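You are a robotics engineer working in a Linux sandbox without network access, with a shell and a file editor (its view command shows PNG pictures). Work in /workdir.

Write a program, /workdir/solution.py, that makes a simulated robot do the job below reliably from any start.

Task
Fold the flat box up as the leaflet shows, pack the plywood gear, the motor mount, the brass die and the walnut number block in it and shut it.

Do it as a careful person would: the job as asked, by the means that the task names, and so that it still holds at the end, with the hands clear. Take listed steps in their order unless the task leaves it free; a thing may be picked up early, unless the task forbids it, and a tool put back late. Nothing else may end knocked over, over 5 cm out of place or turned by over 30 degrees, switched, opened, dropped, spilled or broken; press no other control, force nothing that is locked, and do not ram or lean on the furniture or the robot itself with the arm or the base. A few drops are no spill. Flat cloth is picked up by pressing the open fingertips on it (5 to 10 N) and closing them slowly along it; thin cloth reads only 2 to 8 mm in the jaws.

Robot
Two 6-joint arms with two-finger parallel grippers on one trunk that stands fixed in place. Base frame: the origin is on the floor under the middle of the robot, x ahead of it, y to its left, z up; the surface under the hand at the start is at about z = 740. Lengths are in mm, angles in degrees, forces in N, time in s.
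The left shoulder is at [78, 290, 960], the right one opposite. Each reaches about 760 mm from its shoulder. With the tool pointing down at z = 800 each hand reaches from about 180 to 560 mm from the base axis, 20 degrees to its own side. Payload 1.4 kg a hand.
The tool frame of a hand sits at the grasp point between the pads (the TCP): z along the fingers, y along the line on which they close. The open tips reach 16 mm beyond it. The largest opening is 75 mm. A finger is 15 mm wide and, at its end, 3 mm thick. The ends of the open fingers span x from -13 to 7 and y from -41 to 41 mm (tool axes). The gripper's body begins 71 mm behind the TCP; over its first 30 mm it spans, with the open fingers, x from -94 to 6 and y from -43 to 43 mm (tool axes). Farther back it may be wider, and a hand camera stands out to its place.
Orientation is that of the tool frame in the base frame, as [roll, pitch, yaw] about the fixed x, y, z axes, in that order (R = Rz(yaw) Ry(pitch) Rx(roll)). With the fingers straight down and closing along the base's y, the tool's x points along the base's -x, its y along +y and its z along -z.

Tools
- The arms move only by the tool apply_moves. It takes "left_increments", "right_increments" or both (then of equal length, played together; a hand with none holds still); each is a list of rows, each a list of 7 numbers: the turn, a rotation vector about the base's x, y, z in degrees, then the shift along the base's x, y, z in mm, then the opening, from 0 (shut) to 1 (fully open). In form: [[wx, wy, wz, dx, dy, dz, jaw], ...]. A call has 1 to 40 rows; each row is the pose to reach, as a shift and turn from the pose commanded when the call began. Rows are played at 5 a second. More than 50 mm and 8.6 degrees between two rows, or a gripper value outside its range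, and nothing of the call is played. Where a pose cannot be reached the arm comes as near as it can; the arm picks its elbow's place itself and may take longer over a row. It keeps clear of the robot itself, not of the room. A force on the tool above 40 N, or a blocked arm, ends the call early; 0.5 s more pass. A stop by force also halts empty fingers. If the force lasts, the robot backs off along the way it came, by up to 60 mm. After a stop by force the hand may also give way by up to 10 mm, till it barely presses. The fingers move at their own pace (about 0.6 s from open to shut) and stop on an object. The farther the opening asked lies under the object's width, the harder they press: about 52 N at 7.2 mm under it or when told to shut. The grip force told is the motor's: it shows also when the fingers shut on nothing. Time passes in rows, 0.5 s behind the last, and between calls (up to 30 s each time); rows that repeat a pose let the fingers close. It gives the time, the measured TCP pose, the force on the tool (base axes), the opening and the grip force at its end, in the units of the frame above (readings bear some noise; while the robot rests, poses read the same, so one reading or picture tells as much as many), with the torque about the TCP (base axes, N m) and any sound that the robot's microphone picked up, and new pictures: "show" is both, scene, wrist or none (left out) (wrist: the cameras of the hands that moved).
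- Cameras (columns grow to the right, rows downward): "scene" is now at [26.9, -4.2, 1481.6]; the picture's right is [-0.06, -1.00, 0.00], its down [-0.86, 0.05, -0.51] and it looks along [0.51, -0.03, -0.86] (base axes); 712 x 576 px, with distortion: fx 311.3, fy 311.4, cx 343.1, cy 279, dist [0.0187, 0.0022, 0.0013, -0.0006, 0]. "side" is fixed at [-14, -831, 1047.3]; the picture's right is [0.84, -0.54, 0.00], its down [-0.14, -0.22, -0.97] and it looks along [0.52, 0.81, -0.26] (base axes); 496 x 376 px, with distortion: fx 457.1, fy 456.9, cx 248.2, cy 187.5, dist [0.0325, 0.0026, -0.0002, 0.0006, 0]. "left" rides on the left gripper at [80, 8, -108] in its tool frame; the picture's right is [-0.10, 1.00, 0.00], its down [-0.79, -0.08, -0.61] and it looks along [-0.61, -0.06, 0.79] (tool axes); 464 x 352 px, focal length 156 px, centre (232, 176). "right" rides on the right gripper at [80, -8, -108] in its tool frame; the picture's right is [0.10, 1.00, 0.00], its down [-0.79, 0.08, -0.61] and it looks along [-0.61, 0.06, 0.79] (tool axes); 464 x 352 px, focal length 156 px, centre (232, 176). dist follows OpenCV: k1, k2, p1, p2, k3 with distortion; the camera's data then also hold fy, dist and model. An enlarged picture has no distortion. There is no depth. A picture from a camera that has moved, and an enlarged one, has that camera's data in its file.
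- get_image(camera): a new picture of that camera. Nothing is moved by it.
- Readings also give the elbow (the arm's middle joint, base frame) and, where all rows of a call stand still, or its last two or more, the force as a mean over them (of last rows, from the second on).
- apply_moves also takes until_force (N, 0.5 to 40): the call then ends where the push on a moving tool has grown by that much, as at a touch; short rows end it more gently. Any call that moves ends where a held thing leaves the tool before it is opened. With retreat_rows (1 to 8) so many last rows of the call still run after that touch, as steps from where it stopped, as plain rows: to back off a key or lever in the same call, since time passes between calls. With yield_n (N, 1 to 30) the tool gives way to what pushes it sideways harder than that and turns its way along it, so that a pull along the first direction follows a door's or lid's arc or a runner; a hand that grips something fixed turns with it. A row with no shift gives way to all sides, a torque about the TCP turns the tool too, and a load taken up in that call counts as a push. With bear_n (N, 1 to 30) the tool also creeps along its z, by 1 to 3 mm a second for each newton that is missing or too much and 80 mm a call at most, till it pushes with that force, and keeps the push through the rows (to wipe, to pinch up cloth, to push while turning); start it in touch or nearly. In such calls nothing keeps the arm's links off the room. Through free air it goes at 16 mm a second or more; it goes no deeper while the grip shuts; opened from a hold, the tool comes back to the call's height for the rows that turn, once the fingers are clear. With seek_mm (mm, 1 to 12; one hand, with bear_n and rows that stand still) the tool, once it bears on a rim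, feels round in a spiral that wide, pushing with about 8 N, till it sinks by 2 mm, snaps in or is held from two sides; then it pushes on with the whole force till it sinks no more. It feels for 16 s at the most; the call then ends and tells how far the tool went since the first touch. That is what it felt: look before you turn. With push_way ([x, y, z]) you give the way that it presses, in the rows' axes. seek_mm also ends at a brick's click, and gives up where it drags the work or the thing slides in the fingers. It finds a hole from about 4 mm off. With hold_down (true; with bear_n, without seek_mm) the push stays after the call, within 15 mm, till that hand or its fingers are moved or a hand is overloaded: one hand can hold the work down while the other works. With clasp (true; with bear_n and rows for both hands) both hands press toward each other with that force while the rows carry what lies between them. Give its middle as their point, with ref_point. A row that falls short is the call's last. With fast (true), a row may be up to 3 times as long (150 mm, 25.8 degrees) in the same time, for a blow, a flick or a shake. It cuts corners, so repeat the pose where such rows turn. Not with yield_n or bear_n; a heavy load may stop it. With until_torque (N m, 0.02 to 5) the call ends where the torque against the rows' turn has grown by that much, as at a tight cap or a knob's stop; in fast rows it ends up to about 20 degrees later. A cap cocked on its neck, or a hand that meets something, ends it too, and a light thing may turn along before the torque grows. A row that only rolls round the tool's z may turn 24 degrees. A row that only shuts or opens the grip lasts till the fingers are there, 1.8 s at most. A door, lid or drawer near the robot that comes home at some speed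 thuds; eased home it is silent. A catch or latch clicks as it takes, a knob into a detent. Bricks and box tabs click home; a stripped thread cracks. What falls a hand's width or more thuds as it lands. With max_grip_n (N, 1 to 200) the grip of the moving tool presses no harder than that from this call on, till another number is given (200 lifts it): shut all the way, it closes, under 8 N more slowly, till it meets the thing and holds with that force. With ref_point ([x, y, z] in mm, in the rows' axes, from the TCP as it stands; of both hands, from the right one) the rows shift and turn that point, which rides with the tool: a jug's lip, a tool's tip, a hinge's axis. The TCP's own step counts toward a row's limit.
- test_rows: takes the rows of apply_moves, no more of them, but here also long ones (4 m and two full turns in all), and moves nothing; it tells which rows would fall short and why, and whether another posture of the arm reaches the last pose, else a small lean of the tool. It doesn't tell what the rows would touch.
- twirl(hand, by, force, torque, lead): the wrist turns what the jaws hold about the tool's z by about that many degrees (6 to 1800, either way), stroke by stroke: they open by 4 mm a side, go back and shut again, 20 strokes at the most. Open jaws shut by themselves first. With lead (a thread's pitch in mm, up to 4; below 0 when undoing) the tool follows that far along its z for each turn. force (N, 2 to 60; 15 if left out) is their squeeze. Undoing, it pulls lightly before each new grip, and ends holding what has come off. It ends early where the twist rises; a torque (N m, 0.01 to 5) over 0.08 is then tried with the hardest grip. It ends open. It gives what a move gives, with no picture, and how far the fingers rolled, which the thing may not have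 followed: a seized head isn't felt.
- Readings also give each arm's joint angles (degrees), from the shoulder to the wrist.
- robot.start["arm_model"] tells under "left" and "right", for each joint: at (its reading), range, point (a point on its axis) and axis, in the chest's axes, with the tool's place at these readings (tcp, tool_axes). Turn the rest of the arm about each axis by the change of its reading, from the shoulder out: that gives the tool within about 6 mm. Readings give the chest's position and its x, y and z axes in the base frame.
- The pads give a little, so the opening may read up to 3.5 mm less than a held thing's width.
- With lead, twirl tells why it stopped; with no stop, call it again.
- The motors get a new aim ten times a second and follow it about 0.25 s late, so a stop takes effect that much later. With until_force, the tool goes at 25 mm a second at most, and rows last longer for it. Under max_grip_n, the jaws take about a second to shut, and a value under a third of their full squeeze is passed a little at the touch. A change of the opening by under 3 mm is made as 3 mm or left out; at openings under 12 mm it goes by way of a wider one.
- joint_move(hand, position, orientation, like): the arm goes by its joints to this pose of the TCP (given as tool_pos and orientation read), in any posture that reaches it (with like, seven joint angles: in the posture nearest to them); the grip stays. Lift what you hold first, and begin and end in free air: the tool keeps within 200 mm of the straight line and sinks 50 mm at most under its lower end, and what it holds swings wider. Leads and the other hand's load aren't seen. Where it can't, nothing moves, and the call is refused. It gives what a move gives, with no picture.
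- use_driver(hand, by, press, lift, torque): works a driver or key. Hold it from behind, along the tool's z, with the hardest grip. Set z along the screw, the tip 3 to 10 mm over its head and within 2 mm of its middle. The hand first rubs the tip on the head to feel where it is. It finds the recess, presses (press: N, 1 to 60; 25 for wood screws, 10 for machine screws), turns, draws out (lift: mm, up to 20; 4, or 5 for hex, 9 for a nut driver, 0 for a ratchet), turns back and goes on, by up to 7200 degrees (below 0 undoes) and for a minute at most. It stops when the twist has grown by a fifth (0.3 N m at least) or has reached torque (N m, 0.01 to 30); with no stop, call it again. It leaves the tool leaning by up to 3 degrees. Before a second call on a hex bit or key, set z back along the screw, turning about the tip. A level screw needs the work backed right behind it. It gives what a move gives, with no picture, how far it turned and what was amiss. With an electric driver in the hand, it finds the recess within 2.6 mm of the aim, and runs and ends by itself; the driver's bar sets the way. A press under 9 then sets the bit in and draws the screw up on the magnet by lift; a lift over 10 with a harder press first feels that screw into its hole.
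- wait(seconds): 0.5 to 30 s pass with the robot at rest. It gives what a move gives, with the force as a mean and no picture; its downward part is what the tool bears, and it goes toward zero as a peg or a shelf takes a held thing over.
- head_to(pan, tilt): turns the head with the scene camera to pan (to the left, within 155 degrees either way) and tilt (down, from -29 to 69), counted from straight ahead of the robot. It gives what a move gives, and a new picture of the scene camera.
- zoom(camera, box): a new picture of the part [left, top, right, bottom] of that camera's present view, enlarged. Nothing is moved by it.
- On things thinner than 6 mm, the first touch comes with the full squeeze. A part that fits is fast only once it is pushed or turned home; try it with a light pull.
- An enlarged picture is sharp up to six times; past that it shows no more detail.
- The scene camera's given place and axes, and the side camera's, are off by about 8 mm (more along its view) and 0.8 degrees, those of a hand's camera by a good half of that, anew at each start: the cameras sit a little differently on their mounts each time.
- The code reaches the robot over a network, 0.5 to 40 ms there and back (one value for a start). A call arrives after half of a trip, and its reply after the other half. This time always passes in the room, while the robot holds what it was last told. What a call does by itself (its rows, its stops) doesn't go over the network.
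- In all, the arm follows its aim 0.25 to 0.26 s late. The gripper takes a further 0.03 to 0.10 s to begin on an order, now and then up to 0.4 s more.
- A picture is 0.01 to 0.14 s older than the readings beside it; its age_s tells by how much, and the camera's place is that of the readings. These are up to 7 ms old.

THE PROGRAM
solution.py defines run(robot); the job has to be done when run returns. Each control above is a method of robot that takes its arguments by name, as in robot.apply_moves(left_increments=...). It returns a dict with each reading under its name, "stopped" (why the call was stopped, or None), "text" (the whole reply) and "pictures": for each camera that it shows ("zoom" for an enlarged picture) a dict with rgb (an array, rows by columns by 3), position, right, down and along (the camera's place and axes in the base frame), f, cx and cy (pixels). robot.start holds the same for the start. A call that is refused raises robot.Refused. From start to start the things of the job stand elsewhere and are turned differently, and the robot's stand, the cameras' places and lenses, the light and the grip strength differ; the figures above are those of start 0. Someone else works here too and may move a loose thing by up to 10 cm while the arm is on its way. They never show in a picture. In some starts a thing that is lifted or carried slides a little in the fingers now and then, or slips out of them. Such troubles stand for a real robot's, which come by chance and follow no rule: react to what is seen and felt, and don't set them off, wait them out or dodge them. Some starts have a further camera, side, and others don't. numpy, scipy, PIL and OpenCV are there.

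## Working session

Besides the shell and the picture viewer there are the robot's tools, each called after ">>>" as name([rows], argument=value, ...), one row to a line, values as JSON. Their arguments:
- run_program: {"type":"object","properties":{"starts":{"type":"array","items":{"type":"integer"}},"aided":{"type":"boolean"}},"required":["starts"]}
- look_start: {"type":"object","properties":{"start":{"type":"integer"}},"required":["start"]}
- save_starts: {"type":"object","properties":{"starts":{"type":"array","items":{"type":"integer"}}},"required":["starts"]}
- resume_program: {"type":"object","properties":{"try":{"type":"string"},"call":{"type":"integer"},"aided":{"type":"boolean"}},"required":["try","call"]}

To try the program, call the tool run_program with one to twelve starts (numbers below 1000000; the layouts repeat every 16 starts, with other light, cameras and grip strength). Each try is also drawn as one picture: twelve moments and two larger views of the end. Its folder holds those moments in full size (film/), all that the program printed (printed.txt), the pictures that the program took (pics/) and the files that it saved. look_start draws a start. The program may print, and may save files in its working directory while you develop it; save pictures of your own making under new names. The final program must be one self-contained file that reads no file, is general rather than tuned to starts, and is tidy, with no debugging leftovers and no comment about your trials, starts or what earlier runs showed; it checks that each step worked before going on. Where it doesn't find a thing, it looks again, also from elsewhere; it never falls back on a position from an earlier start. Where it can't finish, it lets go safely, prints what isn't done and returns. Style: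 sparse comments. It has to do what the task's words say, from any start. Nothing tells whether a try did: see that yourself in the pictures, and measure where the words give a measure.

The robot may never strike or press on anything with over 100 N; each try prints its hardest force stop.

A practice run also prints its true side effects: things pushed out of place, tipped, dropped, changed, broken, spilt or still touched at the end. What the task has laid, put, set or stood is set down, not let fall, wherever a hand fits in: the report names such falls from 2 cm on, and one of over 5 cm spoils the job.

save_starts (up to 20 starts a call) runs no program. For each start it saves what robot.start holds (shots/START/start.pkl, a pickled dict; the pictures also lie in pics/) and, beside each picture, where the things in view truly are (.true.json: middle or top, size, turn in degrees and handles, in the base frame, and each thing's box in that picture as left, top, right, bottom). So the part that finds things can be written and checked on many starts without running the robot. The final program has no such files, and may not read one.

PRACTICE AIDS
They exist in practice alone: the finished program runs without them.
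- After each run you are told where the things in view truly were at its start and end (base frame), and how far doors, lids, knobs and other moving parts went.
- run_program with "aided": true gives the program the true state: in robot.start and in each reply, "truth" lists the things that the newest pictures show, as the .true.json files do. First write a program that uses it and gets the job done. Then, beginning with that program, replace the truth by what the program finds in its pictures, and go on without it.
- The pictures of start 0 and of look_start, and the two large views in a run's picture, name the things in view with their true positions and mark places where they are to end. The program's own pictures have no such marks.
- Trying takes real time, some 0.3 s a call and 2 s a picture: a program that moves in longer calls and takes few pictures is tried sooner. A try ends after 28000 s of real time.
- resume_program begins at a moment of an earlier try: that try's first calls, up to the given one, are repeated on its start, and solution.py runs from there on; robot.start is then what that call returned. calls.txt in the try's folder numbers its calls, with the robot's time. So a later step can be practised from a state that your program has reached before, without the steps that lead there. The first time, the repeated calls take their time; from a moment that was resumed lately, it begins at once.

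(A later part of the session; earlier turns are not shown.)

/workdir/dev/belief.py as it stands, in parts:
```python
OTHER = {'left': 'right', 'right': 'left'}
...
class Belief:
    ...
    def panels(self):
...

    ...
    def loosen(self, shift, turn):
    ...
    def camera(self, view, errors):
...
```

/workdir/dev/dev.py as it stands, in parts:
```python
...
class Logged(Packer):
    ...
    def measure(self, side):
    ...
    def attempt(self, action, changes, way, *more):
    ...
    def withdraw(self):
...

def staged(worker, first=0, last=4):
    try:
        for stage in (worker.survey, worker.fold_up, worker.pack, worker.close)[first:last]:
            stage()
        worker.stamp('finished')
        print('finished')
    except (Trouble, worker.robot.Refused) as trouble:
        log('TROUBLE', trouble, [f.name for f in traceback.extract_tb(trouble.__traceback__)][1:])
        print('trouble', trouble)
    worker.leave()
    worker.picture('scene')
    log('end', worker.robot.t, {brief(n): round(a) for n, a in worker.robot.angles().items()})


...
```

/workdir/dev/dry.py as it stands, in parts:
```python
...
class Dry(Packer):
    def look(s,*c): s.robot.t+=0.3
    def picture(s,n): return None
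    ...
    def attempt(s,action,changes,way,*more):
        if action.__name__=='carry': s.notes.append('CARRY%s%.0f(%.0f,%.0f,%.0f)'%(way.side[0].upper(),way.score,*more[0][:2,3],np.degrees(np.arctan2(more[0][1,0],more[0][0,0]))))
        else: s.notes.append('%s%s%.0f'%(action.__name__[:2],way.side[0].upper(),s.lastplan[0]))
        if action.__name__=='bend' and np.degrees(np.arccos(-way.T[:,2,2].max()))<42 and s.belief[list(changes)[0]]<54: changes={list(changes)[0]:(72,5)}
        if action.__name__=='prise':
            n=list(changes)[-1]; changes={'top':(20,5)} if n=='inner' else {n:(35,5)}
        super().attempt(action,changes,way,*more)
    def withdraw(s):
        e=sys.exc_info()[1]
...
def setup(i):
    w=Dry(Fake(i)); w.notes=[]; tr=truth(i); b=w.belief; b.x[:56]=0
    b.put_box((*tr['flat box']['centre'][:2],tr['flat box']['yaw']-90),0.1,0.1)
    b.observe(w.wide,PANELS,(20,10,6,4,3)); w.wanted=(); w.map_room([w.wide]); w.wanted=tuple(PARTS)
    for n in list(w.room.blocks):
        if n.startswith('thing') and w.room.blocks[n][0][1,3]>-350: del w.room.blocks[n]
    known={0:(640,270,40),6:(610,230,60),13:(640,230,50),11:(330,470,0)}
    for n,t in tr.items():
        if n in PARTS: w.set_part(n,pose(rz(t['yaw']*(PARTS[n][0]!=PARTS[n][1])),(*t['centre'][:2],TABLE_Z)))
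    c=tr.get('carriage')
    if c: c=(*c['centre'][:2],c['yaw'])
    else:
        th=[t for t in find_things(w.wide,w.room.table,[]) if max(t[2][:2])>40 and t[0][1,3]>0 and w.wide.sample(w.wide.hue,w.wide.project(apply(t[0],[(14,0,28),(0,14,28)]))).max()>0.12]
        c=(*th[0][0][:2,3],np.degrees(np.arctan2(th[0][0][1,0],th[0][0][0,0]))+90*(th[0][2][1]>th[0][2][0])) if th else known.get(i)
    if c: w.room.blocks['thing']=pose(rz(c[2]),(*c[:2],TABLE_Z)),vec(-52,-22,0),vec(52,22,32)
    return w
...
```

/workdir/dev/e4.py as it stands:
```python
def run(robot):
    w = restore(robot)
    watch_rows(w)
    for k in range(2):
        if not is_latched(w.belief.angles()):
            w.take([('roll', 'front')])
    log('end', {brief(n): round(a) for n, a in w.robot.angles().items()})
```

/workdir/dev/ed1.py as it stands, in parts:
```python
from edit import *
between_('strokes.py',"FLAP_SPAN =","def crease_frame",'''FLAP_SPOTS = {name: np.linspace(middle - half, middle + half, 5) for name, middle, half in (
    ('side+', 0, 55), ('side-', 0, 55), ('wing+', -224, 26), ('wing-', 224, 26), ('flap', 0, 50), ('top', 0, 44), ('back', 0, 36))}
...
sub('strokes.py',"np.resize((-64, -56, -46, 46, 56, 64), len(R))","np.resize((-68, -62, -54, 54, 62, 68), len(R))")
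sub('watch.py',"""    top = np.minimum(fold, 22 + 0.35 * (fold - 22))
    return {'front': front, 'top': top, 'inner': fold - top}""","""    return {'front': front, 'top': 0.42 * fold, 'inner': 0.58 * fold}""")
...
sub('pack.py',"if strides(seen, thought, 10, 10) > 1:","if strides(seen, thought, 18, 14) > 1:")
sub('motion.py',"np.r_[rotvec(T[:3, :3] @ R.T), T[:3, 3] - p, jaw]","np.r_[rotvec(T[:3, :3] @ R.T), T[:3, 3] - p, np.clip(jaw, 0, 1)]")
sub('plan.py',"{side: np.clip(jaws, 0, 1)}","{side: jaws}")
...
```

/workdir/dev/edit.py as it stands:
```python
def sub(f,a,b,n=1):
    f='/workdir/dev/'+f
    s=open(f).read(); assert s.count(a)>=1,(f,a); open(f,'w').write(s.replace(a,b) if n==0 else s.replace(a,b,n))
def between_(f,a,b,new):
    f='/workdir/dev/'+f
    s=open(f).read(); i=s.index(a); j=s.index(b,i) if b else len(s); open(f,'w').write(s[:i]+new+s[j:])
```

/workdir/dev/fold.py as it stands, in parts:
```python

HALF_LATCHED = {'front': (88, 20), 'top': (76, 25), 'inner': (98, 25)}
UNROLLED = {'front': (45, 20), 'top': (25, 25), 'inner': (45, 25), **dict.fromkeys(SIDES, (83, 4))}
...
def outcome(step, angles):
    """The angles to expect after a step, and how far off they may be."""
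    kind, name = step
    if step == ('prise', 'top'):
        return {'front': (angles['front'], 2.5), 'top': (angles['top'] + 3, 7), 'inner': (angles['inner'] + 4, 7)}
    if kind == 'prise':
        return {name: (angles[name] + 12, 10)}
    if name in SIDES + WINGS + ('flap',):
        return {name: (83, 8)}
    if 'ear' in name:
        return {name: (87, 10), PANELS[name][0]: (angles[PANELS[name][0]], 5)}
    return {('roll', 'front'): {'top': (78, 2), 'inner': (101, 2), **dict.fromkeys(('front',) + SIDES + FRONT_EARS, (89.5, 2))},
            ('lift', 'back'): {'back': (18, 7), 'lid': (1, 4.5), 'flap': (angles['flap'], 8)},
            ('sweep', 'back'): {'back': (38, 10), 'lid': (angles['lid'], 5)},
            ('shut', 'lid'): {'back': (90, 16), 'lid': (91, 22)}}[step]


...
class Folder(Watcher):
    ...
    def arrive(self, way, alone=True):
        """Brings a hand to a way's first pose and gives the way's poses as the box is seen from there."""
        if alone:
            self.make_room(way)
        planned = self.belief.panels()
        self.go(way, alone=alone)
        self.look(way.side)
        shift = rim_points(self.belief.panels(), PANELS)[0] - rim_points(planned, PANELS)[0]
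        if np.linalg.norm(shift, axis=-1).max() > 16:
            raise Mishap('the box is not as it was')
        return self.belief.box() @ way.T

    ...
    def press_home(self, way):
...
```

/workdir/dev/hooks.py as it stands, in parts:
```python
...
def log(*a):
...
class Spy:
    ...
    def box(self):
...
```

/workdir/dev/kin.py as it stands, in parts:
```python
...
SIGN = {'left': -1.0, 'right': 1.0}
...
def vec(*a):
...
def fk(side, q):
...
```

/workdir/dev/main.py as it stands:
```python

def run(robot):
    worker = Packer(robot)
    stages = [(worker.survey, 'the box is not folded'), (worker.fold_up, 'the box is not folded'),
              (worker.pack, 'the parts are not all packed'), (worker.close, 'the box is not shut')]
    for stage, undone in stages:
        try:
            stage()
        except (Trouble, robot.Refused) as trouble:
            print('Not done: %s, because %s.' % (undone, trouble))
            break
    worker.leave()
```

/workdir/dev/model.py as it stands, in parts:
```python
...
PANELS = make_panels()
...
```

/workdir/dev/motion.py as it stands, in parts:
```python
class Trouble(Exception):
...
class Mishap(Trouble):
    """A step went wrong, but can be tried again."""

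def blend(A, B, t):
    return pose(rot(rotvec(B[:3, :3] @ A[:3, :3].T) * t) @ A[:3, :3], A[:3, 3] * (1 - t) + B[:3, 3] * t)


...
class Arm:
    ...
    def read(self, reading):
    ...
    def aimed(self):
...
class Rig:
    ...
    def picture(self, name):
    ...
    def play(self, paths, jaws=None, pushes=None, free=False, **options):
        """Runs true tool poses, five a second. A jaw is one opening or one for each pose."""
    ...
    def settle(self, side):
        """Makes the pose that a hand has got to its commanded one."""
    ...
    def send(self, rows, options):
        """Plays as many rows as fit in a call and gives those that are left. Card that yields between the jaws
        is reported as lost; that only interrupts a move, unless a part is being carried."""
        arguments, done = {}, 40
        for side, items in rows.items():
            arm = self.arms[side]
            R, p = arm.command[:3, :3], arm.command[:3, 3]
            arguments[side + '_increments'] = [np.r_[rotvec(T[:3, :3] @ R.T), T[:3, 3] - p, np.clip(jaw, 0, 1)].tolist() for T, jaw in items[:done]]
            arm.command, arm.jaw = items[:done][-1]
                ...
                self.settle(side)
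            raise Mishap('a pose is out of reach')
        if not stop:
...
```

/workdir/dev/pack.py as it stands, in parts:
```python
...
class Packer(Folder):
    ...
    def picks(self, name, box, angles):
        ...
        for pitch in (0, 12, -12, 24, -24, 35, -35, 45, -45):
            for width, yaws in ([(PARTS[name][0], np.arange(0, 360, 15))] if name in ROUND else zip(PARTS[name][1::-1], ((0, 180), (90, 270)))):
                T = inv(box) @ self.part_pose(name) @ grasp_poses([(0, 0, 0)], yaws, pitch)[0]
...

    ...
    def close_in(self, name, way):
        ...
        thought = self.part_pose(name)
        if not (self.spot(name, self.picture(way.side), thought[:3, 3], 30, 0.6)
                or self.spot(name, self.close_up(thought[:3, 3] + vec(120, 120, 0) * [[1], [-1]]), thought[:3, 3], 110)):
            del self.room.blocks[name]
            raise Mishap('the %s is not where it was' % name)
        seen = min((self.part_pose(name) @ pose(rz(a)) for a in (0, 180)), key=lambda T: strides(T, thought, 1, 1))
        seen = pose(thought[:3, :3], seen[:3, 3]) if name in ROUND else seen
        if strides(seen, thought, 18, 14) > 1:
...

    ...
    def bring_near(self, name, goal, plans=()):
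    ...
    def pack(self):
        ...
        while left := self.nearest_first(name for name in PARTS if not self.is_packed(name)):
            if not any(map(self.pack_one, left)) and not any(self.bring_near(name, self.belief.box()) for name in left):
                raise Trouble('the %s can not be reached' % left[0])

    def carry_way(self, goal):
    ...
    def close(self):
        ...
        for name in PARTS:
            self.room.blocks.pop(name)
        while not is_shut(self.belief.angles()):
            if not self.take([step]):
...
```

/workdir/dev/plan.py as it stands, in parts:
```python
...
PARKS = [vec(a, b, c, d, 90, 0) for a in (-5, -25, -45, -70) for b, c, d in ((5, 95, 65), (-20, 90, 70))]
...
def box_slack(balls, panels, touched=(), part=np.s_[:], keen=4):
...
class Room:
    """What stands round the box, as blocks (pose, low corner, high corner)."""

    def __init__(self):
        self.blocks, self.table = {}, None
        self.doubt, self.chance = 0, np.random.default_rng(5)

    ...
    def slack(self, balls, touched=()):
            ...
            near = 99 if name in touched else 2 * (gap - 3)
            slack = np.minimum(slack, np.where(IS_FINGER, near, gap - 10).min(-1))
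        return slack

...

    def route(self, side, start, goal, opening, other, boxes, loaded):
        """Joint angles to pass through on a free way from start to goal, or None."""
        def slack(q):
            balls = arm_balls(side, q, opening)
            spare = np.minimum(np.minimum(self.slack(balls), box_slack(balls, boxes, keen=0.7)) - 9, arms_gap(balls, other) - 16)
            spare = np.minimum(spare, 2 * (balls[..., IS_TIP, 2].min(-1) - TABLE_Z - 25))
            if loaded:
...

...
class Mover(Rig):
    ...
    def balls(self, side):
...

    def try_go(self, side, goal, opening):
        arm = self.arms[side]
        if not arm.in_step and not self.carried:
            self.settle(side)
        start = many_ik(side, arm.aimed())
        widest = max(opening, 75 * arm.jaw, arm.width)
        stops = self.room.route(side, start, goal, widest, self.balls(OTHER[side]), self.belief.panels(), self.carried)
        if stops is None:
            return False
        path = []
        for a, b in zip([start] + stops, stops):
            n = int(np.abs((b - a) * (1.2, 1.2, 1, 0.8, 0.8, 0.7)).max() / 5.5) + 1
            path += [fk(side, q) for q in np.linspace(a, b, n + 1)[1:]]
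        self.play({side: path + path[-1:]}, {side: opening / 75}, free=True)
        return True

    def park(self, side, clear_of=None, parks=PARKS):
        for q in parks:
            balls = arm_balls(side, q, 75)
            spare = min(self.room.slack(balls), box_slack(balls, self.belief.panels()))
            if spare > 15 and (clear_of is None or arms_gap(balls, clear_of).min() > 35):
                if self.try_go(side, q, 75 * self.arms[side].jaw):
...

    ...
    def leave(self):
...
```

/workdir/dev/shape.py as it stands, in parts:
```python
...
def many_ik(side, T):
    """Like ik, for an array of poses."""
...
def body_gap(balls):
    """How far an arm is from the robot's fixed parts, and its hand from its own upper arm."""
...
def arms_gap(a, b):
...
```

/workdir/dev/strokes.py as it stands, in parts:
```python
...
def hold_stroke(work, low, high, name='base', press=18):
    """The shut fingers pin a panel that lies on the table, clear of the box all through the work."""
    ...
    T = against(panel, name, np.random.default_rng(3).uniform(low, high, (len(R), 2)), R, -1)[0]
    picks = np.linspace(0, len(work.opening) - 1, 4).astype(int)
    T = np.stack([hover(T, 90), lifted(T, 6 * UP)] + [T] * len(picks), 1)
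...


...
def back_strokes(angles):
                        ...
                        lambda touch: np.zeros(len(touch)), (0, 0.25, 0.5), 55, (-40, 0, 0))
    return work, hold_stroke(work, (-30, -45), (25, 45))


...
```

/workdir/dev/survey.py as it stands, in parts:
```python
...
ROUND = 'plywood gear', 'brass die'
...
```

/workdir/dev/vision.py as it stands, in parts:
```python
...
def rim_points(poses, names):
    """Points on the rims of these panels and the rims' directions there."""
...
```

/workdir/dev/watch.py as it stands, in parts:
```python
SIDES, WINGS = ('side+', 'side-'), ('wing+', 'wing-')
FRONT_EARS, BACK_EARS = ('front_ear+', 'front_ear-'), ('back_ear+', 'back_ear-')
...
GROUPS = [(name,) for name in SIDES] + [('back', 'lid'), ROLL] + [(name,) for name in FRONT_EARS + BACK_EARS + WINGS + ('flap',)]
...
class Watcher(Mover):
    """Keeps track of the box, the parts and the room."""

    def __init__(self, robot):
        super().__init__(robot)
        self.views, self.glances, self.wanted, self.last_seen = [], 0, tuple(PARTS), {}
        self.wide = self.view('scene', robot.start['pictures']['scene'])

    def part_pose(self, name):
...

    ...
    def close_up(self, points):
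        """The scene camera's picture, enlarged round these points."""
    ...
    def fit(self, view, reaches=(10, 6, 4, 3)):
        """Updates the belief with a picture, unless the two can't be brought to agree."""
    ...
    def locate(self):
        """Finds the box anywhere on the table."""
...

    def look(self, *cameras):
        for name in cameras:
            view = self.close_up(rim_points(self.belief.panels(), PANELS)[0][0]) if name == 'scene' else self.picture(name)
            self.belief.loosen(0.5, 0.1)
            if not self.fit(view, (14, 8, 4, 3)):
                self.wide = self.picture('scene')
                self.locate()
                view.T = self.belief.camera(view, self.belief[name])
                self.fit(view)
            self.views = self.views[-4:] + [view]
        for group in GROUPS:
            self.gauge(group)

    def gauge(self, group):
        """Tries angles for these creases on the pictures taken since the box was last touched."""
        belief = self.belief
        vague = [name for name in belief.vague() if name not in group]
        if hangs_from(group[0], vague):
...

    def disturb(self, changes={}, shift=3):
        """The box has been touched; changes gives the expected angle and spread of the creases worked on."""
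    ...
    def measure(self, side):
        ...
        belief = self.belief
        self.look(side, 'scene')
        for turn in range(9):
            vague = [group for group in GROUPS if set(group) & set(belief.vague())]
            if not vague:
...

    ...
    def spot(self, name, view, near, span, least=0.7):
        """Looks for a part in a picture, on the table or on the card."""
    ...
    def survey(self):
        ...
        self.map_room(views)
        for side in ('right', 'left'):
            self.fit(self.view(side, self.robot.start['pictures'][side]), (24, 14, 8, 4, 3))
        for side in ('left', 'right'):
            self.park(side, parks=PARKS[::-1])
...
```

```bash
cd /workdir/dev; cat > ed2.py <<'E'
from edit import *
sub('strokes.py',"picks = np.linspace(0, len(work.opening) - 1, 4).astype(int)","picks = np.linspace(0, len(work.opening) - 4, 4).astype(int)")
sub('strokes.py',"hold_stroke(work, (-30, -45), (25, 45))","hold_stroke(work, (-15, -45), (35, 45))")
# shortfalls on free routes
sub('motion.py','''def blend(A, B, t):''','''class Shortfall(Mishap):
    pass


def blend(A, B, t):''')
sub('motion.py',"raise Mishap('a pose is out of reach')","raise Shortfall('a pose is out of reach')")
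between_('plan.py','    def try_go(self','    def park(self','''    def try_go(self, side, goal, opening):
        """Goes to these joint angles by a free way; by a wider one if the robot balks at it."""
        arm = self.arms[side]
        if not arm.in_step and not self.carried:
            self.settle(side)
        for berth in (0, 25):
            start = many_ik(side, arm.aimed())
            widest = max(opening, 75 * arm.jaw, arm.width)
            stops = self.room.route(side, start, goal, widest, self.balls(OTHER[side]), self.belief.panels(), self.carried, berth)
            if stops is None:
                return False
            path = []
            for a, b in zip([start] + stops, stops):
                n = int(np.abs((b - a) * (1.2, 1.2, 1, 0.8, 0.8, 0.7)).max() / 5.5) + 1
                path += [fk(side, q) for q in np.linspace(a, b, n + 1)[1:]]
            with suppress(Shortfall):
                self.play({side: path + path[-1:]}, {side: opening / 75}, free=True)
                return True
        return False

''')
sub('plan.py',"def route(self, side, start, goal, opening, other, boxes, loaded):","def route(self, side, start, goal, opening, other, boxes, loaded, berth):")
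sub('plan.py',"""            spare = np.minimum(np.minimum(self.slack(balls), box_slack(balls, boxes, keen=0.7)) - 9, arms_gap(balls, other) - 16)
""","""            spare = np.minimum(self.slack(balls), box_slack(balls, boxes, keen=0.7)) - 9
            spare = np.minimum(spare, np.minimum(arms_gap(balls, other), body_gap(balls)) - 18 - berth)
""")
sub('plan.py',"near, gap - 10).min(-1))","near, gap - self.margin).min(-1))")
sub('plan.py',"self.blocks, self.table = {}, None","self.blocks, self.table, self.margin = {}, None, 10")
sub('pack.py',"""            if not any(map(self.pack_one, left)) and not any(self.bring_near(name, self.belief.box()) for name in left):
                raise Trouble('the %s can not be reached' % left[0])
""","""            if any(map(self.pack_one, left)) or any(self.bring_near(name, self.belief.box()) for name in left):
                self.room.margin = 10
            elif self.room.margin > 0:
                self.room.margin -= 5
            else:
                raise Trouble('the %s can not be reached' % left[0])
""")
sub('pack.py',"np.arange(0, 360, 15))] if name in ROUND","np.arange(0, 360, 7.5))] if name in ROUND")
sub('pack.py',"""        if not (self.spot(name, self.picture(way.side), thought[:3, 3], 30, 0.6)
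""","""        if not (self.spot(name, self.picture(way.side), thought[:3, 3], 30, max(0.6 - 0.1 * self.tries['miss', name], 0.4))
""")
sub('pack.py',"""            del self.room.blocks[name]
            raise Mishap('the %s is not where it was' % name)
""","""            del self.room.blocks[name]
            self.tries['miss', name] += 1
            raise Mishap('the %s is not where it was' % name)
""")
# looks
between_('watch.py','    def look(self, *cameras):','    def gauge(self','''    def look(self, *cameras):
        """Updates the belief with new pictures, and gives whether the box was found in them."""
        found = True
        for name in cameras:
            view = self.close_up(rim_points(self.belief.panels(), PANELS)[0][0]) if name == 'scene' else self.picture(name)
            self.belief.loosen(0.5, 0.1)
            if not self.fit(view, (14, 8, 4, 3)):
                self.wide = self.picture('scene')
                self.locate()
                view.T = self.belief.camera(view, self.belief[name])
                found &= self.fit(view)
            self.views = self.views[-4:] + [view]
        for group in GROUPS:
            self.gauge(group)
        return found

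''')
sub('watch.py',"""        self.look(side, 'scene')
        for turn in range(9):
""","""        self.in_sight = self.look(side, 'scene')
        if not self.in_sight:
            for side in SIGN:
                self.park(side, parks=PARKS[::-1])
            self.in_sight = self.look('scene')
        for turn in range(9):
""")
sub('watch.py','''    """Keeps track of the box, the parts and the room."""
''','''    """Keeps track of the box, the parts and the room."""
    in_sight = True
''')
sub('fold.py',"""        self.look(way.side)
        shift = rim_points(self.belief.panels(), PANELS)[0] - rim_points(planned, PANELS)[0]
        if np.linalg.norm(shift, axis=-1).max() > 16:
""","""        lost = not self.look(way.side) and self.in_sight
        shift = rim_points(self.belief.panels(), PANELS)[0] - rim_points(planned, PANELS)[0]
        if lost or np.linalg.norm(shift, axis=-1).max() > 16:
""")
E
python3 ed2.py; sed -n 1,200p watch.py | grep -n "def survey" ; grep -n "def survey" watch.py
```

```text
240:    def survey(self):
```

```bash
cd /workdir/dev; cat > ed2.py <<'E'
from edit import *
sub('watch.py',"""        self.wide = self.view('scene', robot.start['pictures']['scene'])
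""","""        self.wide, *self.first_views = (self.view(name, robot.start['pictures'][name]) for name in ('scene', 'left', 'right'))
""")
sub('watch.py',"""        for side in ('right', 'left'):
            self.fit(self.view(side, self.robot.start['pictures'][side]), (24, 14, 8, 4, 3))
""","""        while self.first_views:
            self.fit(self.first_views.pop(), (24, 14, 8, 4, 3))
""")
sub('pack.py',"            self.room.blocks.pop(name)\n","            self.room.blocks.pop(name, None)\n")
s=open('pack.py').read()
s+='''
    def persist(self, stage):
        """Runs a stage, and takes it up again after a mishap between its steps."""
        for turn in range(7):
            with suppress(Mishap, self.robot.Refused):
                if turn:
                    self.withdraw()
                    self.disturb()
                    self.measure('right')
                return stage()
        raise Trouble('the arms keep being stopped')
'''
open('pack.py','w').write(s)
open('main.py','w').write('''

def run(robot):
    worker = Packer(robot)
    stages = [(worker.survey, 'the box is not folded'), (worker.fold_up, 'the box is not folded'),
              (worker.pack, 'the parts are not all packed'), (worker.close, 'the box is not shut')]
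    for stage, undone in stages:
        try:
            worker.persist(stage)
        except Trouble as trouble:
            print('Not done: %s, because %s.' % (undone, trouble))
            break
    worker.leave()
''')
sub('dev.py',"            stage()\n","            worker.persist(logged(stage))\n")
sub('dev.py',"def staged(","""def logged(stage):
    def call():
        try: stage()
        except Exception as e:
            log('  STAGE MISHAP', type(e).__name__, str(e)[:150], [f.name for f in traceback.extract_tb(e.__traceback__)][1:])
            raise
    return call


def staged(""")
sub('dry.py',"    def look(s,*c): s.robot.t+=0.3","    def look(s,*c): s.robot.t+=0.3; return True")
sub('dry.py',"        super().attempt(action,changes,way,*more)","        super().attempt(action,changes,way,*more)\n    def press_home(s,way): super().press_home(way); s.clicks=2")
sub('dry.py',"vec(-52,-22,0),vec(52,22,32)","vec(-55,-23,0),vec(55,23,28)")
sub('dry.py',"known={0:(640,270,40),6:(610,230,60),13:(640,230,50),11:(330,470,0)}","known={0:(640,270,40),6:(594,233,56),13:(640,230,50),14:(598,163,56),5:(559,198,56),2:(523,163,56),4:(523,92,56)}")
sub('dry.py',"    else:\n        th=[","    elif i in (6,14,5,2,4): c=known[i]\n    else:\n        th=[")
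E
python3 ed2.py; export OMP_NUM_THREADS=1 OPENBLAS_NUM_THREADS=1; (timeout 550 python3 dry.py 14 5 > /tmp/d1.txt 2>&1 &) ; timeout 550 python3 dry.py 8 6 > /tmp/d2.txt 2>&1; sleep 20; cat /tmp/d1.txt /tmp/d2.txt
```

```text
== 14 [ 325. -154.   33.]
   places 46s [(153, 15), (152, 15), (151, 15), (151, 15)]
^^^^^^^^^^^^^^^^^^^^^^^^^^^^^^^^^^^^^^^
  File "/workdir/dev/dry.py", line 45, in attempt
    super().attempt(action,changes,way,*more)
    ~~~~~~~~~~~~~~~^^^^^^^^^^^^^^^^^^^^^^^^^^
  File "fold.py", line 230, in attempt
    changes = outcome(('roll', 'front'), {}) if self.clicks > 1 else HALF_LATCHED if self.clicks else UNROLLED
              ~~~~~~~^^^^^^^^^^^^^^^^^^^^^^^
  File "fold.py", line 49, in outcome
    ('lift', 'back'): {'back': (18, 7), 'lid': (1, 4.5), 'flap': (angles['flap'], 8)},
                                                                  ~~~~~~^^^^^^^^
KeyError: 'flap'

   prR13 beR4 prR15 beR14 dieR7>(576,-182) mountR6>(380,-574) rakeblockL2 rakeblockL13 blockR-7>(450,-644) CARRYR16(400,-60,80) prL-3 swR31 swR28 swL31 swL22 roL11
   robot 318 s, 117 calls, cpu 89 s
== 5 [ 392. -136.   34.]
== 8 [ 261.   62. -262.]
   ('none of', [('prise', 'side+')]) 1s 58
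   places 45s [(178, 17), (178, 17), (177, 17), (177, 17)]
   ('none of', [('prise', 'top')]) 0s 121
   places 43s [(155, 15), (154, 15), (153, 15), (151, 15)]
^^^^^^^^^^^^^^^^^^^^^^^^^^^^^^^^^^^^^^^
  File "/workdir/dev/dry.py", line 45, in attempt
    super().attempt(action,changes,way,*more)
    ~~~~~~~~~~~~~~~^^^^^^^^^^^^^^^^^^^^^^^^^^
  File "fold.py", line 230, in attempt
    changes = outcome(('roll', 'front'), {}) if self.clicks > 1 else HALF_LATCHED if self.clicks else UNROLLED
              ~~~~~~~^^^^^^^^^^^^^^^^^^^^^^^
  File "fold.py", line 49, in outcome
    ('lift', 'back'): {'back': (18, 7), 'lid': (1, 4.5), 'flap': (angles['flap'], 8)},
                                                                  ~~~~~~^^^^^^^^
KeyError: 'flap'

   prL15 beL8 beL4 CARRYR13(400,-60,80) prR8 beR5 beR2 prL-3 swR31 swR28 swL31 swL20 roL11
   robot 272 s, 95 calls, cpu 117 s
== 6 [ 341. -128.   36.]
   places 50s [(158, 15), (158, 15), (157, 15), (157, 15)]
^^^^^^^^^^^^^^^^^^^^^^^^^^^^^^^^^^^^^^^
  File "/workdir/dev/dry.py", line 45, in attempt
    super().attempt(action,changes,way,*more)
    ~~~~~~~~~~~~~~~^^^^^^^^^^^^^^^^^^^^^^^^^^
  File "fold.py", line 230, in attempt
    changes = outcome(('roll', 'front'), {}) if self.clicks > 1 else HALF_LATCHED if self.clicks else UNROLLED
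              ~~~~~~~^^^^^^^^^^^^^^^^^^^^^^^
  File "fold.py", line 49, in outcome
    ('lift', 'back'): {'back': (18, 7), 'lid': (1, 4.5), 'flap': (angles['flap'], 8)},
                                                                  ~~~~~~^^^^^^^^
KeyError: 'flap'

   prR14 beR4 prR15 beR14 gearL13>(492,238) dieL10>(548,294) CARRYR16(400,0,74) prL1 swR30 swR25 swL31 swL21 roL10
   robot 272 s, 105 calls, cpu 82 s
```

```bash
cd /workdir/dev; cat > ed2.py <<'E'
from edit import *
sub('fold.py',"{('roll', 'front'): {'top': (78, 2), 'inner': (101, 2), **dict.fromkeys(('front',) + SIDES + FRONT_EARS, (89.5, 2))},","{('roll', 'front'): LATCHED,")
sub('fold.py',"outcome(('roll', 'front'), {}) if","LATCHED if")
sub('fold.py',"HALF_LATCHED = ","LATCHED = {'top': (78, 2), 'inner': (101, 2), **dict.fromkeys(('front',) + SIDES + FRONT_EARS, (89.5, 2))}\nHALF_LATCHED = ")
E
python3 ed2.py; pkill -f dry.py; export OMP_NUM_THREADS=1 OPENBLAS_NUM_THREADS=1; (timeout 1500 python3 dry.py 14 5 6 > /tmp/d1.txt 2>&1 &) ; (timeout 1500 python3 dry.py 8 2 4 > /tmp/d2.txt 2>&1 &) ; python3 build.py e4.py 065_start24 212 065_start21 244
```

```text
(no output)
```

>>> resume_program(try="065_start24", call=212, aided=true)

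```text
start 24: the program ran to its end; ended at 625 s after 2 calls; force stops 0; side effects: none; picture: runs/070_start24/film.png
truly, at the start (base frame, mm): flat box middle [261.0, 62.0, 741.0], turned -172.0 degrees; plywood gear middle [343.0, 376.0, 749.0], turned -27.0 degrees; flat box inside top [262.0, 61.0, 743.0], turned -172.0 degrees; motor mount middle [551.0, 526.0, 748.0], turned 84.0 degrees; brass die middle [356.0, 568.0, 748.0], turned -124.0 degrees; walnut number block middle [534.0, 392.0, 749.0], turned -13.0 degrees; flat box back wall middle [276.0, -44.0, 741.0], turned to -0.0 degrees (shut 90.0, open 0.0); flat box left side middle [372.0, 77.0, 741.0], turned to 0.0 degrees (shut 90.0, open 0.0); flat box right side middle [150.0, 47.0, 741.0], turned to -0.0 degrees (shut 90.0, open 0.0); flat box inner wall middle [239.0, 225.0, 741.0], turned to -0.0 degrees (shut 90.0, open 0.0); flat box left back ear middle [387.0, -28.0, 741.0], turned to 0.0 degrees (shut 90.0, open 0.0); flat box right back ear middle [165.0, -59.0, 741.0], turned to 0.0 degrees (shut 90.0, open 0.0); flat box front wall middle [247.0, 169.0, 741.0], turned to -0.0 degrees (shut 90.0, open 0.0); flat box wall top middle [243.0, 197.0, 741.0], turned to -0.0 degrees (shut 90.0, open 0.0); flat box left front ear middle [358.0, 184.0, 741.0], turned to -0.0 degrees (shut 90.0, open 0.0); flat box lid middle [290.0, -145.0, 741.0], turned to 0.0 degrees (shut 90.0, open 0.0)
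truly, at the end (base frame, mm): flat box middle [381.0, -69.0, 742.0], turned 171.0 degrees; plywood gear middle [343.0, 376.0, 749.0], turned -27.0 degrees; flat box inside top [381.0, -71.0, 743.0], turned 171.0 degrees; motor mount middle [551.0, 526.0, 748.0], turned 84.0 degrees; brass die middle [356.0, 568.0, 748.0], turned -124.0 degrees; walnut number block middle [534.0, 392.0, 749.0], turned -13.0 degrees; flat box right side middle [291.0, -55.0, 767.0], turned to 80.6 degrees (shut 90.0, open 0.0); flat box right front ear middle [332.0, 20.0, 771.0], turned to 85.2 degrees (shut 90.0, open 0.0); flat box right back ear middle [307.0, -139.0, 771.0], turned to 84.8 degrees (shut 90.0, open 0.0); flat box front wall middle [397.0, 37.0, 742.0], turned to 0.0 degrees (shut 90.0, open 0.0); flat box back wall middle [365.0, -175.0, 742.0], turned to -0.0 degrees (shut 90.0, open 0.0); flat box left front ear middle [454.0, 2.0, 771.0], turned to 84.4 degrees (shut 90.0, open 0.0); flat box left back ear middle [430.0, -158.0, 771.0], turned to 85.4 degrees (shut 90.0, open 0.0); flat box wall top middle [402.0, 66.0, 742.0], turned to 4.6 degrees (shut 90.0, open 0.0); flat box left side middle [470.0, -82.0, 767.0], turned to 82.4 degrees (shut 90.0, open 0.0); flat box inner wall middle [406.0, 92.0, 752.0], turned to 19.3 degrees (shut 90.0, open 0.0)
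truly, parts that move: flat box back wall turns from 90 (shut) to 0 (open) degrees: -0 at the start, -0 to -0 on the way, -0 at the end; flat box left side turns from 90 (shut) to 0 (open) degrees: 0 at the start, 0 to 82.4 on the way, 82.4 at the end; flat box right side turns from 90 (shut) to 0 (open) degrees: -0 at the start, -0 to 80.6 on the way, 80.6 at the end; flat box inner wall turns from 90 (shut) to 0 (open) degrees: -0 at the start, -0 to 19.3 on the way, 19.3 at the end; flat box left back ear turns from 90 (shut) to 0 (open) degrees: 0 at the start, 0 to 85.4 on the way, 85.4 at the end; flat box right back ear turns from 90 (shut) to 0 (open) degrees: 0 at the start, 0 to 84.8 on the way, 84.8 at the end; flat box front wall turns from 90 (shut) to 0 (open) degrees: -0 at the start, -0 to -0 on the way, 0 at the end; flat box wall top turns from 90 (shut) to 0 (open) degrees: -0 at the start, -0 to 4.6 on the way, 4.6 at the end
exception
```

```bash
cd /workdir/dev; cat ../runs/070_start24/log.txt | tail -8
```

```text
  File "solution.py", line 1087, in ways
    slack = np.minimum(slack[order], self.slack(balls, touched).min(1))
                                     ~~~~~~~~~~^^^^^^^^^^^^^^^^
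  File "solution.py", line 1064, in slack
    slack = np.minimum(slack, np.where(IS_FINGER, near, gap - self.margin).min(-1))
                                                              ^^^^^^^^^^^
AttributeError: 'Room' object has no attribute 'margin'
```

```bash
cd /workdir/dev; cat > ed2.py <<'E'
from edit import *
sub('plan.py',"self.blocks, self.table, self.margin = {}, None, 10","self.blocks, self.table = {}, None")
sub('plan.py','''(pose, low corner, high corner)."""
''','''(pose, low corner, high corner)."""
    margin = 10
''')
E
python3 ed2.py; python3 build.py e4.py 065_start24 212 065_start21 244 065_start20 314 065_start22 265 065_start18 275 065_start30 292
```

```text
(no output)
```

>>> resume_program(try="065_start24", call=212, aided=true)

```text
start 24: the program ran to its end; ended at 795 s after 165 calls; force stops 1, the hardest at 40 N; side effects: none; picture: runs/071_start24/film.png
truly, at the start (base frame, mm): flat box middle [261.0, 62.0, 741.0], turned -172.0 degrees; plywood gear middle [343.0, 376.0, 749.0], turned -27.0 degrees; flat box inside top [262.0, 61.0, 743.0], turned -172.0 degrees; motor mount middle [551.0, 526.0, 748.0], turned 84.0 degrees; brass die middle [356.0, 568.0, 748.0], turned -124.0 degrees; walnut number block middle [534.0, 392.0, 749.0], turned -13.0 degrees; flat box back wall middle [276.0, -44.0, 741.0], turned to -0.0 degrees (shut 90.0, open 0.0); flat box left side middle [372.0, 77.0, 741.0], turned to 0.0 degrees (shut 90.0, open 0.0); flat box right side middle [150.0, 47.0, 741.0], turned to -0.0 degrees (shut 90.0, open 0.0); flat box inner wall middle [239.0, 225.0, 741.0], turned to -0.0 degrees (shut 90.0, open 0.0); flat box left back ear middle [387.0, -28.0, 741.0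], turned to 0.0 degrees (shut 90.0, open 0.0); flat box right back ear middle [165.0, -59.0, 741.0], turned to 0.0 degrees (shut 90.0, open 0.0); flat box front wall middle [247.0, 169.0, 741.0], turned to -0.0 degrees (shut 90.0, open 0.0); flat box wall top middle [243.0, 197.0, 741.0], turned to -0.0 degrees (shut 90.0, open 0.0); flat box left front ear middle [358.0, 184.0, 741.0], turned to -0.0 degrees (shut 90.0, open 0.0); flat box lid middle [290.0, -145.0, 741.0], turned to 0.0 degrees (shut 90.0, open 0.0)
truly, at the end (base frame, mm): flat box middle [399.0, -38.0, 741.0], turned 171.0 degrees; plywood gear middle [343.0, 376.0, 749.0], turned -27.0 degrees; flat box inside top [399.0, -40.0, 743.0], turned 171.0 degrees; motor mount middle [551.0, 526.0, 748.0], turned 84.0 degrees; brass die middle [356.0, 568.0, 748.0], turned -124.0 degrees; walnut number block middle [534.0, 392.0, 749.0], turned -13.0 degrees; flat box right front ear middle [354.0, 49.0, 768.0], turned to 89.6 degrees (shut 90.0, open 0.0); flat box wall top middle [412.0, 40.0, 793.0], turned to 80.1 degrees (shut 90.0, open 0.0); flat box left front ear middle [469.0, 31.0, 768.0], turned to 89.6 degrees (shut 90.0, open 0.0); flat box inner wall middle [411.0, 36.0, 769.0], turned to 99.0 degrees (shut 90.0, open 0.0); flat box front wall middle [412.0, 43.0, 767.0], turned to 89.5 degrees (shut 90.0, open 0.0); flat box left side middle [485.0, -51.0, 767.0], turned to 88.8 degrees (shut 90.0, open 0.0); flat box right side middle [313.0, -24.0, 767.0], turned to 88.7 degrees (shut 90.0, open 0.0); flat box left back ear middle [445.0, -127.0, 768.0], turned to 85.0 degrees (shut 90.0, open 0.0); flat box right back ear middle [329.0, -109.0, 768.0], turned to 84.3 degrees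 (shut 90.0, open 0.0); flat box back wall middle [383.0, -144.0, 741.0], turned to 0.0 degrees (shut 90.0, open 0.0)
truly, parts that move: flat box back wall turns from 90 (shut) to 0 (open) degrees: -0 at the start, -0 to 0.3 on the way, 0 at the end; flat box left side turns from 90 (shut) to 0 (open) degrees: 0 at the start, 0 to 88.8 on the way, 88.8 at the end; flat box right side turns from 90 (shut) to 0 (open) degrees: -0 at the start, -0 to 88.8 on the way, 88.7 at the end; flat box inner wall turns from 90 (shut) to 0 (open) degrees: -0 at the start, -0 to 122.7 on the way, 99 at the end; flat box left back ear turns from 90 (shut) to 0 (open) degrees: 0 at the start, 0 to 85.4 on the way, 85 at the end; flat box right back ear turns from 90 (shut) to 0 (open) degrees: 0 at the start, 0 to 84.8 on the way, 84.3 at the end; flat box front wall turns from 90 (shut) to 0 (open) degrees: -0 at the start, -0 to 92.4 on the way, 89.5 at the end; flat box wall top turns from 90 (shut) to 0 (open) degrees: -0 at the start, -0 to 80.6 on the way, 80.1 at the end
```

>>> resume_program(try="065_start21", call=244, aided=true)

```text
start 21: the program ran to its end; ended at 831 s after 154 calls; force stops 1, the hardest at 43 N; side effects: none; picture: runs/072_start21/film.png
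truly, at the start (base frame, mm): flat box middle [392.0, -136.0, 741.0], turned 124.0 degrees; plywood gear middle [508.0, 93.0, 749.0], turned 35.0 degrees; flat box inside top [390.0, -137.0, 743.0], turned 124.0 degrees; motor mount middle [684.0, 187.0, 748.0], turned 57.0 degrees; brass die middle [739.0, 56.0, 748.0], turned -24.0 degrees; walnut number block middle [600.0, 122.0, 749.0], turned 131.0 degrees; flat box back wall middle [302.0, -195.0, 741.0], turned to -0.0 degrees (shut 90.0, open 0.0); flat box left side middle [454.0, -229.0, 741.0], turned to 0.0 degrees (shut 90.0, open 0.0); flat box right side middle [329.0, -43.0, 741.0], turned to 0.0 degrees (shut 90.0, open 0.0); flat box left back ear middle [365.0, -288.0, 741.0], turned to 0.0 degrees (shut 90.0, open 0.0); flat box right back ear middle [241.0, -102.0, 741.0], turned to 0.0 degrees (shut 90.0, open 0.0); flat box front wall middle [481.0, -76.0, 741.0], turned to -0.0 degrees (shut 90.0, open 0.0); flat box right front ear middle [419.0, 17.0, 741.0], turned to -0.0 degrees (shut 90.0, open 0.0); flat box lid middle [218.0, -252.0, 741.0], turned to 0.0 degrees (shut 90.0, open 0.0); flat box wall top middle [505.0, -60.0, 741.0], turned to -0.0 degrees (shut 90.0, open 0.0); flat box left front ear middle [543.0, -170.0, 741.0], turned to -0.0 degrees (shut 90.0, open 0.0)
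truly, at the end (base frame, mm): flat box middle [372.0, -18.0, 742.0], turned 174.0 degrees; plywood gear middle [274.0, -469.0, 749.0], turned 51.0 degrees; flat box inside top [372.0, -20.0, 743.0], turned 174.0 degrees; motor mount middle [659.0, 203.0, 748.0], turned 56.0 degrees; brass die middle [739.0, 56.0, 748.0], turned -24.0 degrees; walnut number block middle [600.0, 122.0, 749.0], turned 131.0 degrees; flat box right front ear middle [323.0, 66.0, 768.0], turned to 89.6 degrees (shut 90.0, open 0.0); flat box wall top middle [380.0, 60.0, 793.0], turned to 80.3 degrees (shut 90.0, open 0.0); flat box left front ear middle [437.0, 54.0, 768.0], turned to 89.6 degrees (shut 90.0, open 0.0); flat box inner wall middle [380.0, 56.0, 769.0], turned to 98.8 degrees (shut 90.0, open 0.0); flat box front wall middle [380.0, 63.0, 767.0], turned to 89.5 degrees (shut 90.0, open 0.0); flat box left side middle [458.0, -27.0, 767.0], turned to 88.8 degrees (shut 90.0, open 0.0); flat box right side middle [285.0, -9.0, 767.0], turned to 88.8 degrees (shut 90.0, open 0.0); flat box right back ear middle [305.0, -92.0, 768.0], turned to 85.7 degrees (shut 90.0, open 0.0); flat box left back ear middle [422.0, -110.0, 768.0], turned to 73.9 degrees (shut 90.0, open 0.0); carriage middle [559.0, 198.0, 754.0], turned -124.0 degrees
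truly, parts that move: flat box back wall turns from 90 (shut) to 0 (open) degrees: -0 at the start, -0 to 0.3 on the way, 0 at the end; flat box left side turns from 90 (shut) to 0 (open) degrees: 0 at the start, 0 to 90 on the way, 88.8 at the end; flat box right side turns from 90 (shut) to 0 (open) degrees: 0 at the start, 0 to 90 on the way, 88.8 at the end; flat box left back ear turns from 90 (shut) to 0 (open) degrees: 0 at the start, 0 to 77.8 on the way, 73.9 at the end; flat box right back ear turns from 90 (shut) to 0 (open) degrees: 0 at the start, 0 to 85.8 on the way, 85.7 at the end; flat box front wall turns from 90 (shut) to 0 (open) degrees: -0 at the start, -0 to 90.1 on the way, 89.5 at the end; flat box right front ear turns from 90 (shut) to 0 (open) degrees: -0 at the start, -0 to 91.3 on the way, 89.6 at the end; flat box lid turns from 90 (shut) to 0 (open) degrees: 0 at the start, -0.2 to 0 on the way, -0.2 at the end
```

```bash
cd /workdir/dev; for d in ../runs/071* ../runs/072*; do cat $d/log.txt | tr -s ' ' | tr '\n' ' ' | cut -c1-2500; echo; done; cat /tmp/d1.txt /tmp/d2.txt
```

```text
[214 t625 w6] s213 ('roll', 'front') left 2 9  [3/8/24 n1 b4 F3]  [5/12/33 n1 b5 F4]  [9/14/37 n1 b5 F5]  [14/14/34 n3 b11 F14]  [52/6/21 n3 b12 F2]  [49/6/21 n1 b3 F5]  [60/6/21 n2 b5 F5]  [79/6/21 n1 b1 F6]  [85/6/21 n3 b11 F3]  [88/6/21 n3 b6 F2]  [89/7/21 n1 b3 F4]  [90/8/24 n3 b7 F3]  [91/13/32 n1 b5 F3]  [92/16/37 n3 b7 F4]  [92/20/47 n3 b8 F4]  [88/25/68 n3 b5 F6]  [87/22/89 n3 b4 F8]  [89/22/104 n1 b5 F10]  [89/29/110 n3 b7 F14]  [90/42/117 n3 b9 F5]  [90/56/121 n3 b7 F7]  >> 297 stopped in row 3 (right hand): the force on the tool passed its limit at 40 N   MISHAP stopped in row 3 (right hand): the force on the tool passed its limit at 40 N (the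 readings are from after the stop); the commanded pose is now the me ['roll', 'press_home', 'follow', 'play', 'send', 'send']  fit refused 303 left  locate True [396.5 -39.3 80.6] [402. -40. 81.]  m302 g0 box 396,-40,81 e-6,0,-0.2 | front 52/53 top 45/34! inner 63/70! [306 t709 w213] s305 ('roll', 'front') left 9 22  [53/34/70 n1 b2 F2]  [53/34/70 n1 b2 F2]  [53/34/70 n1 b1 F2]  [53/34/70 n1 b2 F3]  [53/34/70 n1 b2 F3]  [54/34/70 n1 b2 F4]  [66/34/70 n1 b6 F3]  [80/33/68 n1 b6 F4]  [86/32/68 n1 b4 F4]  [91/33/66 n1 b4 F5]  [91/34/59 n3 b5 F3]  [88/32/72 n3 b5 F4]  [87/33/74 n3 b8 F3]  [88/30/91 n3 b7 F8]  [89/37/101 n3 b5 F13]  [90/62/118 n4 b9 F3]  [90/61/118 n1 b3 F3]  >> 371 heard: click, click  m375 g0 box 394,-37,81 e-5,1,-0.1 | front 88/90 top 78/80 inner 101/99 s+ 90/89 fe+ 90/90 s- 90/89 fe- 88/90 end {'s+': 89, 'fe+': 90, 'be+': 84, 'front': 90, 'back': 0, 'fe-': 90, 'be-': 85, 'top': 80, 's-': 89, 'inner': 99, 'lid': 0} 

[246 t688 w5] s245 ('roll', 'front') left -5 6  [0/23/15 n1 b1 F3]  [3/29/19 n1 b4 F4]  [4/34/21 n3 b7 F6]  [6/36/18 n3 b10 F14]  [21/36/16 n2 b5 F15]  [53/25/16 n3 b14 F3]  [46/24/16 n3 b12 F4]  [71/24/16 n3 b10 F6]  [70/24/16 n1 b5 F5]  [77/24/16 n3 b19 F2]  [72/28/17 n3 b9 F1]  [76/29/18 n3 b6 F1]  [76/37/23 n3 b5 F2]  [79/40/25 n1 b6 F3]  [74/52/32 n2 b3 F3]  [71/65/33 n3 b6 F7]  [71/77/35 n3 b7 F10]  [73/74/41 n3 b11 F23]  [74/70/46 n3 b15 F33]  [76/52/71 n3 b21 F37]  >> 323 stopped in row 1 (left hand): the force on the tool passed its limit at 43 N   MISHAP stopped in row 1 (left hand): the force on the tool passed its limit at 43 N (the readings are from after the stop); the commanded pose is now the mea ['roll', 'spy', 'force', 'follow', 'play', 'send', 'send']  m328 g0 box 371,-26,83 e-2,-7,-1.0 | front 46/43 top 28/42! inner 36/54!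 [331 t757 w113] s330 ('roll', 'front') left 10 8  [43/42/54 n1 b3 F1]  [43/42/54 n1 b3 F2]  [43/42/54 n1 b2 F2]  [43/42/54 n1 b2 F3]  [43/42/54 n1 b1 F4]  [52/42/54 n1 b5 F4]  [68/42/54 n2 b4 F3]  [86/42/54 n1 b4 F5]  [87/41/54 n1 b5 F3]  [80/41/54 n1 b4 F4]  [87/41/54 n1 b1 F3]  [89/41/54 n1 b4 F3]  [86/41/54 n1 b3 F3]  [85/41/54 n1 b5 F3]  [81/43/55 n1 b4 F5]  [84/47/61 n3 b5 F4]  [87/50/76 n1 b4 F4]  [88/51/89 n2 b5 F6]  [89/61/99 n1 b6 F5]  [90/68/112 n2 b6 F5]  >> 392 heard: click, click  m396 g0 box 369,-25,83 e-3,-7,-0.9 | front 90/90 top 78/80 inner 101/99 s+ 90/89 fe+ 90/90 s- 90/89 be- 78/74 end {'be-': 74, 's-': 89, 'back': 0, 'fe-': 90, 'be+': 86, 'w-': 0, 's+': 89, 'lid': 0, 'front': 90, 'fe+': 90, 'inner': 99, 'top': 80} 

== 14 [ 325. -154.   33.]
   places 46s [(153, 15), (152, 15), (151, 15), (151, 15)]
   prR13 beR4 prR15 beR14 dieR7>(576,-182) mountR6>(380,-574) rakeblockL2 rakeblockL13 blockR-7>(450,-644) CARRYR16(400,-60,80) prL-3 swR31 swR28 swL31 swL22 roL11 prR16 beR14 prR14 beR8 beR8 prR16 beR13 liR22 swR19 pkR11/16 pkR9/13 pkR7/10 gearL-12>(492,84) pkL9/7 shR27
   robot 624 s, 212 calls, cpu 115 s
== 5 [ 392. -136.   34.]
   places 197s [(158, 15), (158, 15), (156, 15), (145, 15)]
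   prR15 beR14 prR15 beR14 gearL7>(240,-28) rakemountL12 rakedieL-2 rakedieL5 dieL-8>(576,308) CARRYL16(400,20,86) prL1 swR31 swR25 swL31 swL21 roL7 prR15 beR8 prR10 beR7 beR7 prR15 beR14 liR20 swR17 pkR10/15 pkL9/11 pkL6/11 pkL-9/-5 shR27
   robot 592 s, 195 calls, cpu 262 s
== 6 [ 341. -128.   36.]
   places 50s [(158, 15), (158, 15), (157, 15), (157, 15)]
   prR14 beR4 prR15 beR14 gearL13>(492,238) dieL10>(548,294) CARRYR16(400,0,74) prL1 swR30 swR25 swL31 swL21 roL10 prR16 beR7 prR9 beR9 prR16 beR14 liR18 swR18 pkL13/16 pkL10/16 pkL3/10 pkL-9/-3 shR27
   robot 534 s, 188 calls, cpu 101 s
== 8 [ 261.   62. -262.]
   ('none of', [('prise', 'side+')]) 1s 58
   places 45s [(178, 17), (178, 17), (177, 17), (177, 17)]
   ('none of', [('prise', 'top')]) 0s 121
   places 49s [(155, 15), (154, 15), (153, 15), (151, 15)]
   prL15 beL8 beL4 CARRYR13(400,-60,80) prR8 beR5 beR2 prL-3 swR31 swR28 swL31 swL20 roL11 prR16 beR14 prR14 beR8 beR8 prR16 beR13 liR22 swR19 pkL13/12 pkL9/10 pkL10/7 pkL5/3 shR27
   robot 558 s, 179 calls, cpu 139 s
== 2 [ 268. -203.   70.]
   ('none of', [('prise', 'side+')]) 1s 56
   places 133s [(108, 10), (105, 10), (105, 10), (104, 10)]
   ('none of', [('prise', 'top')]) 0s 153
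   places 104s [(84, 8), (82, 8), (79, 8), (79, 8)]
   ('none of', [('prise', 'wing+')]) 0s 361
   places 15s [(69, 5), (69, 5), (67, 5), (58, 5)]
   TROUBLE the walnut number block can not be reached
   prR14 beR8 beR3 gearR9>(548,-112) blockL-16>(548,266) CARRYR15(380,-80,68) prR12 beR7 beR5 prL-3 swR20 swR26 swL31 swL18 roL13 prR14 beR13 prR15 beR12 CARRYL16(400,-40,74) prR10 beR7 beR9 liR19 swR16 pkR7/13 pkL-12/11 pkL4/8
   robot 534 s, 177 calls, cpu 302 s
== 4 [ 263. -170.   50.]
   ('none of', [('prise', 'side+'), ('bend', 'side-')]) 2s 41
   places 65s [(191, 18), (191, 18), (190, 18), (189, 18)]
   prR13 beR1 mountR4>(254,-588) rakeblockL0 rakeblockR12 CARRYR16(380,-140,86) beR14 prR8 beR7 beR5 prR-0 swR31 swR27 swL31 swL23 roL7 prR16 beR14 prR12 beR8 beR8 prR16 beR13 liR24 swR16 pkR13/16 pkR9/16 pkR3/8 pkR-7/-8 shR27
   robot 614 s, 196 calls, cpu 127 s
```

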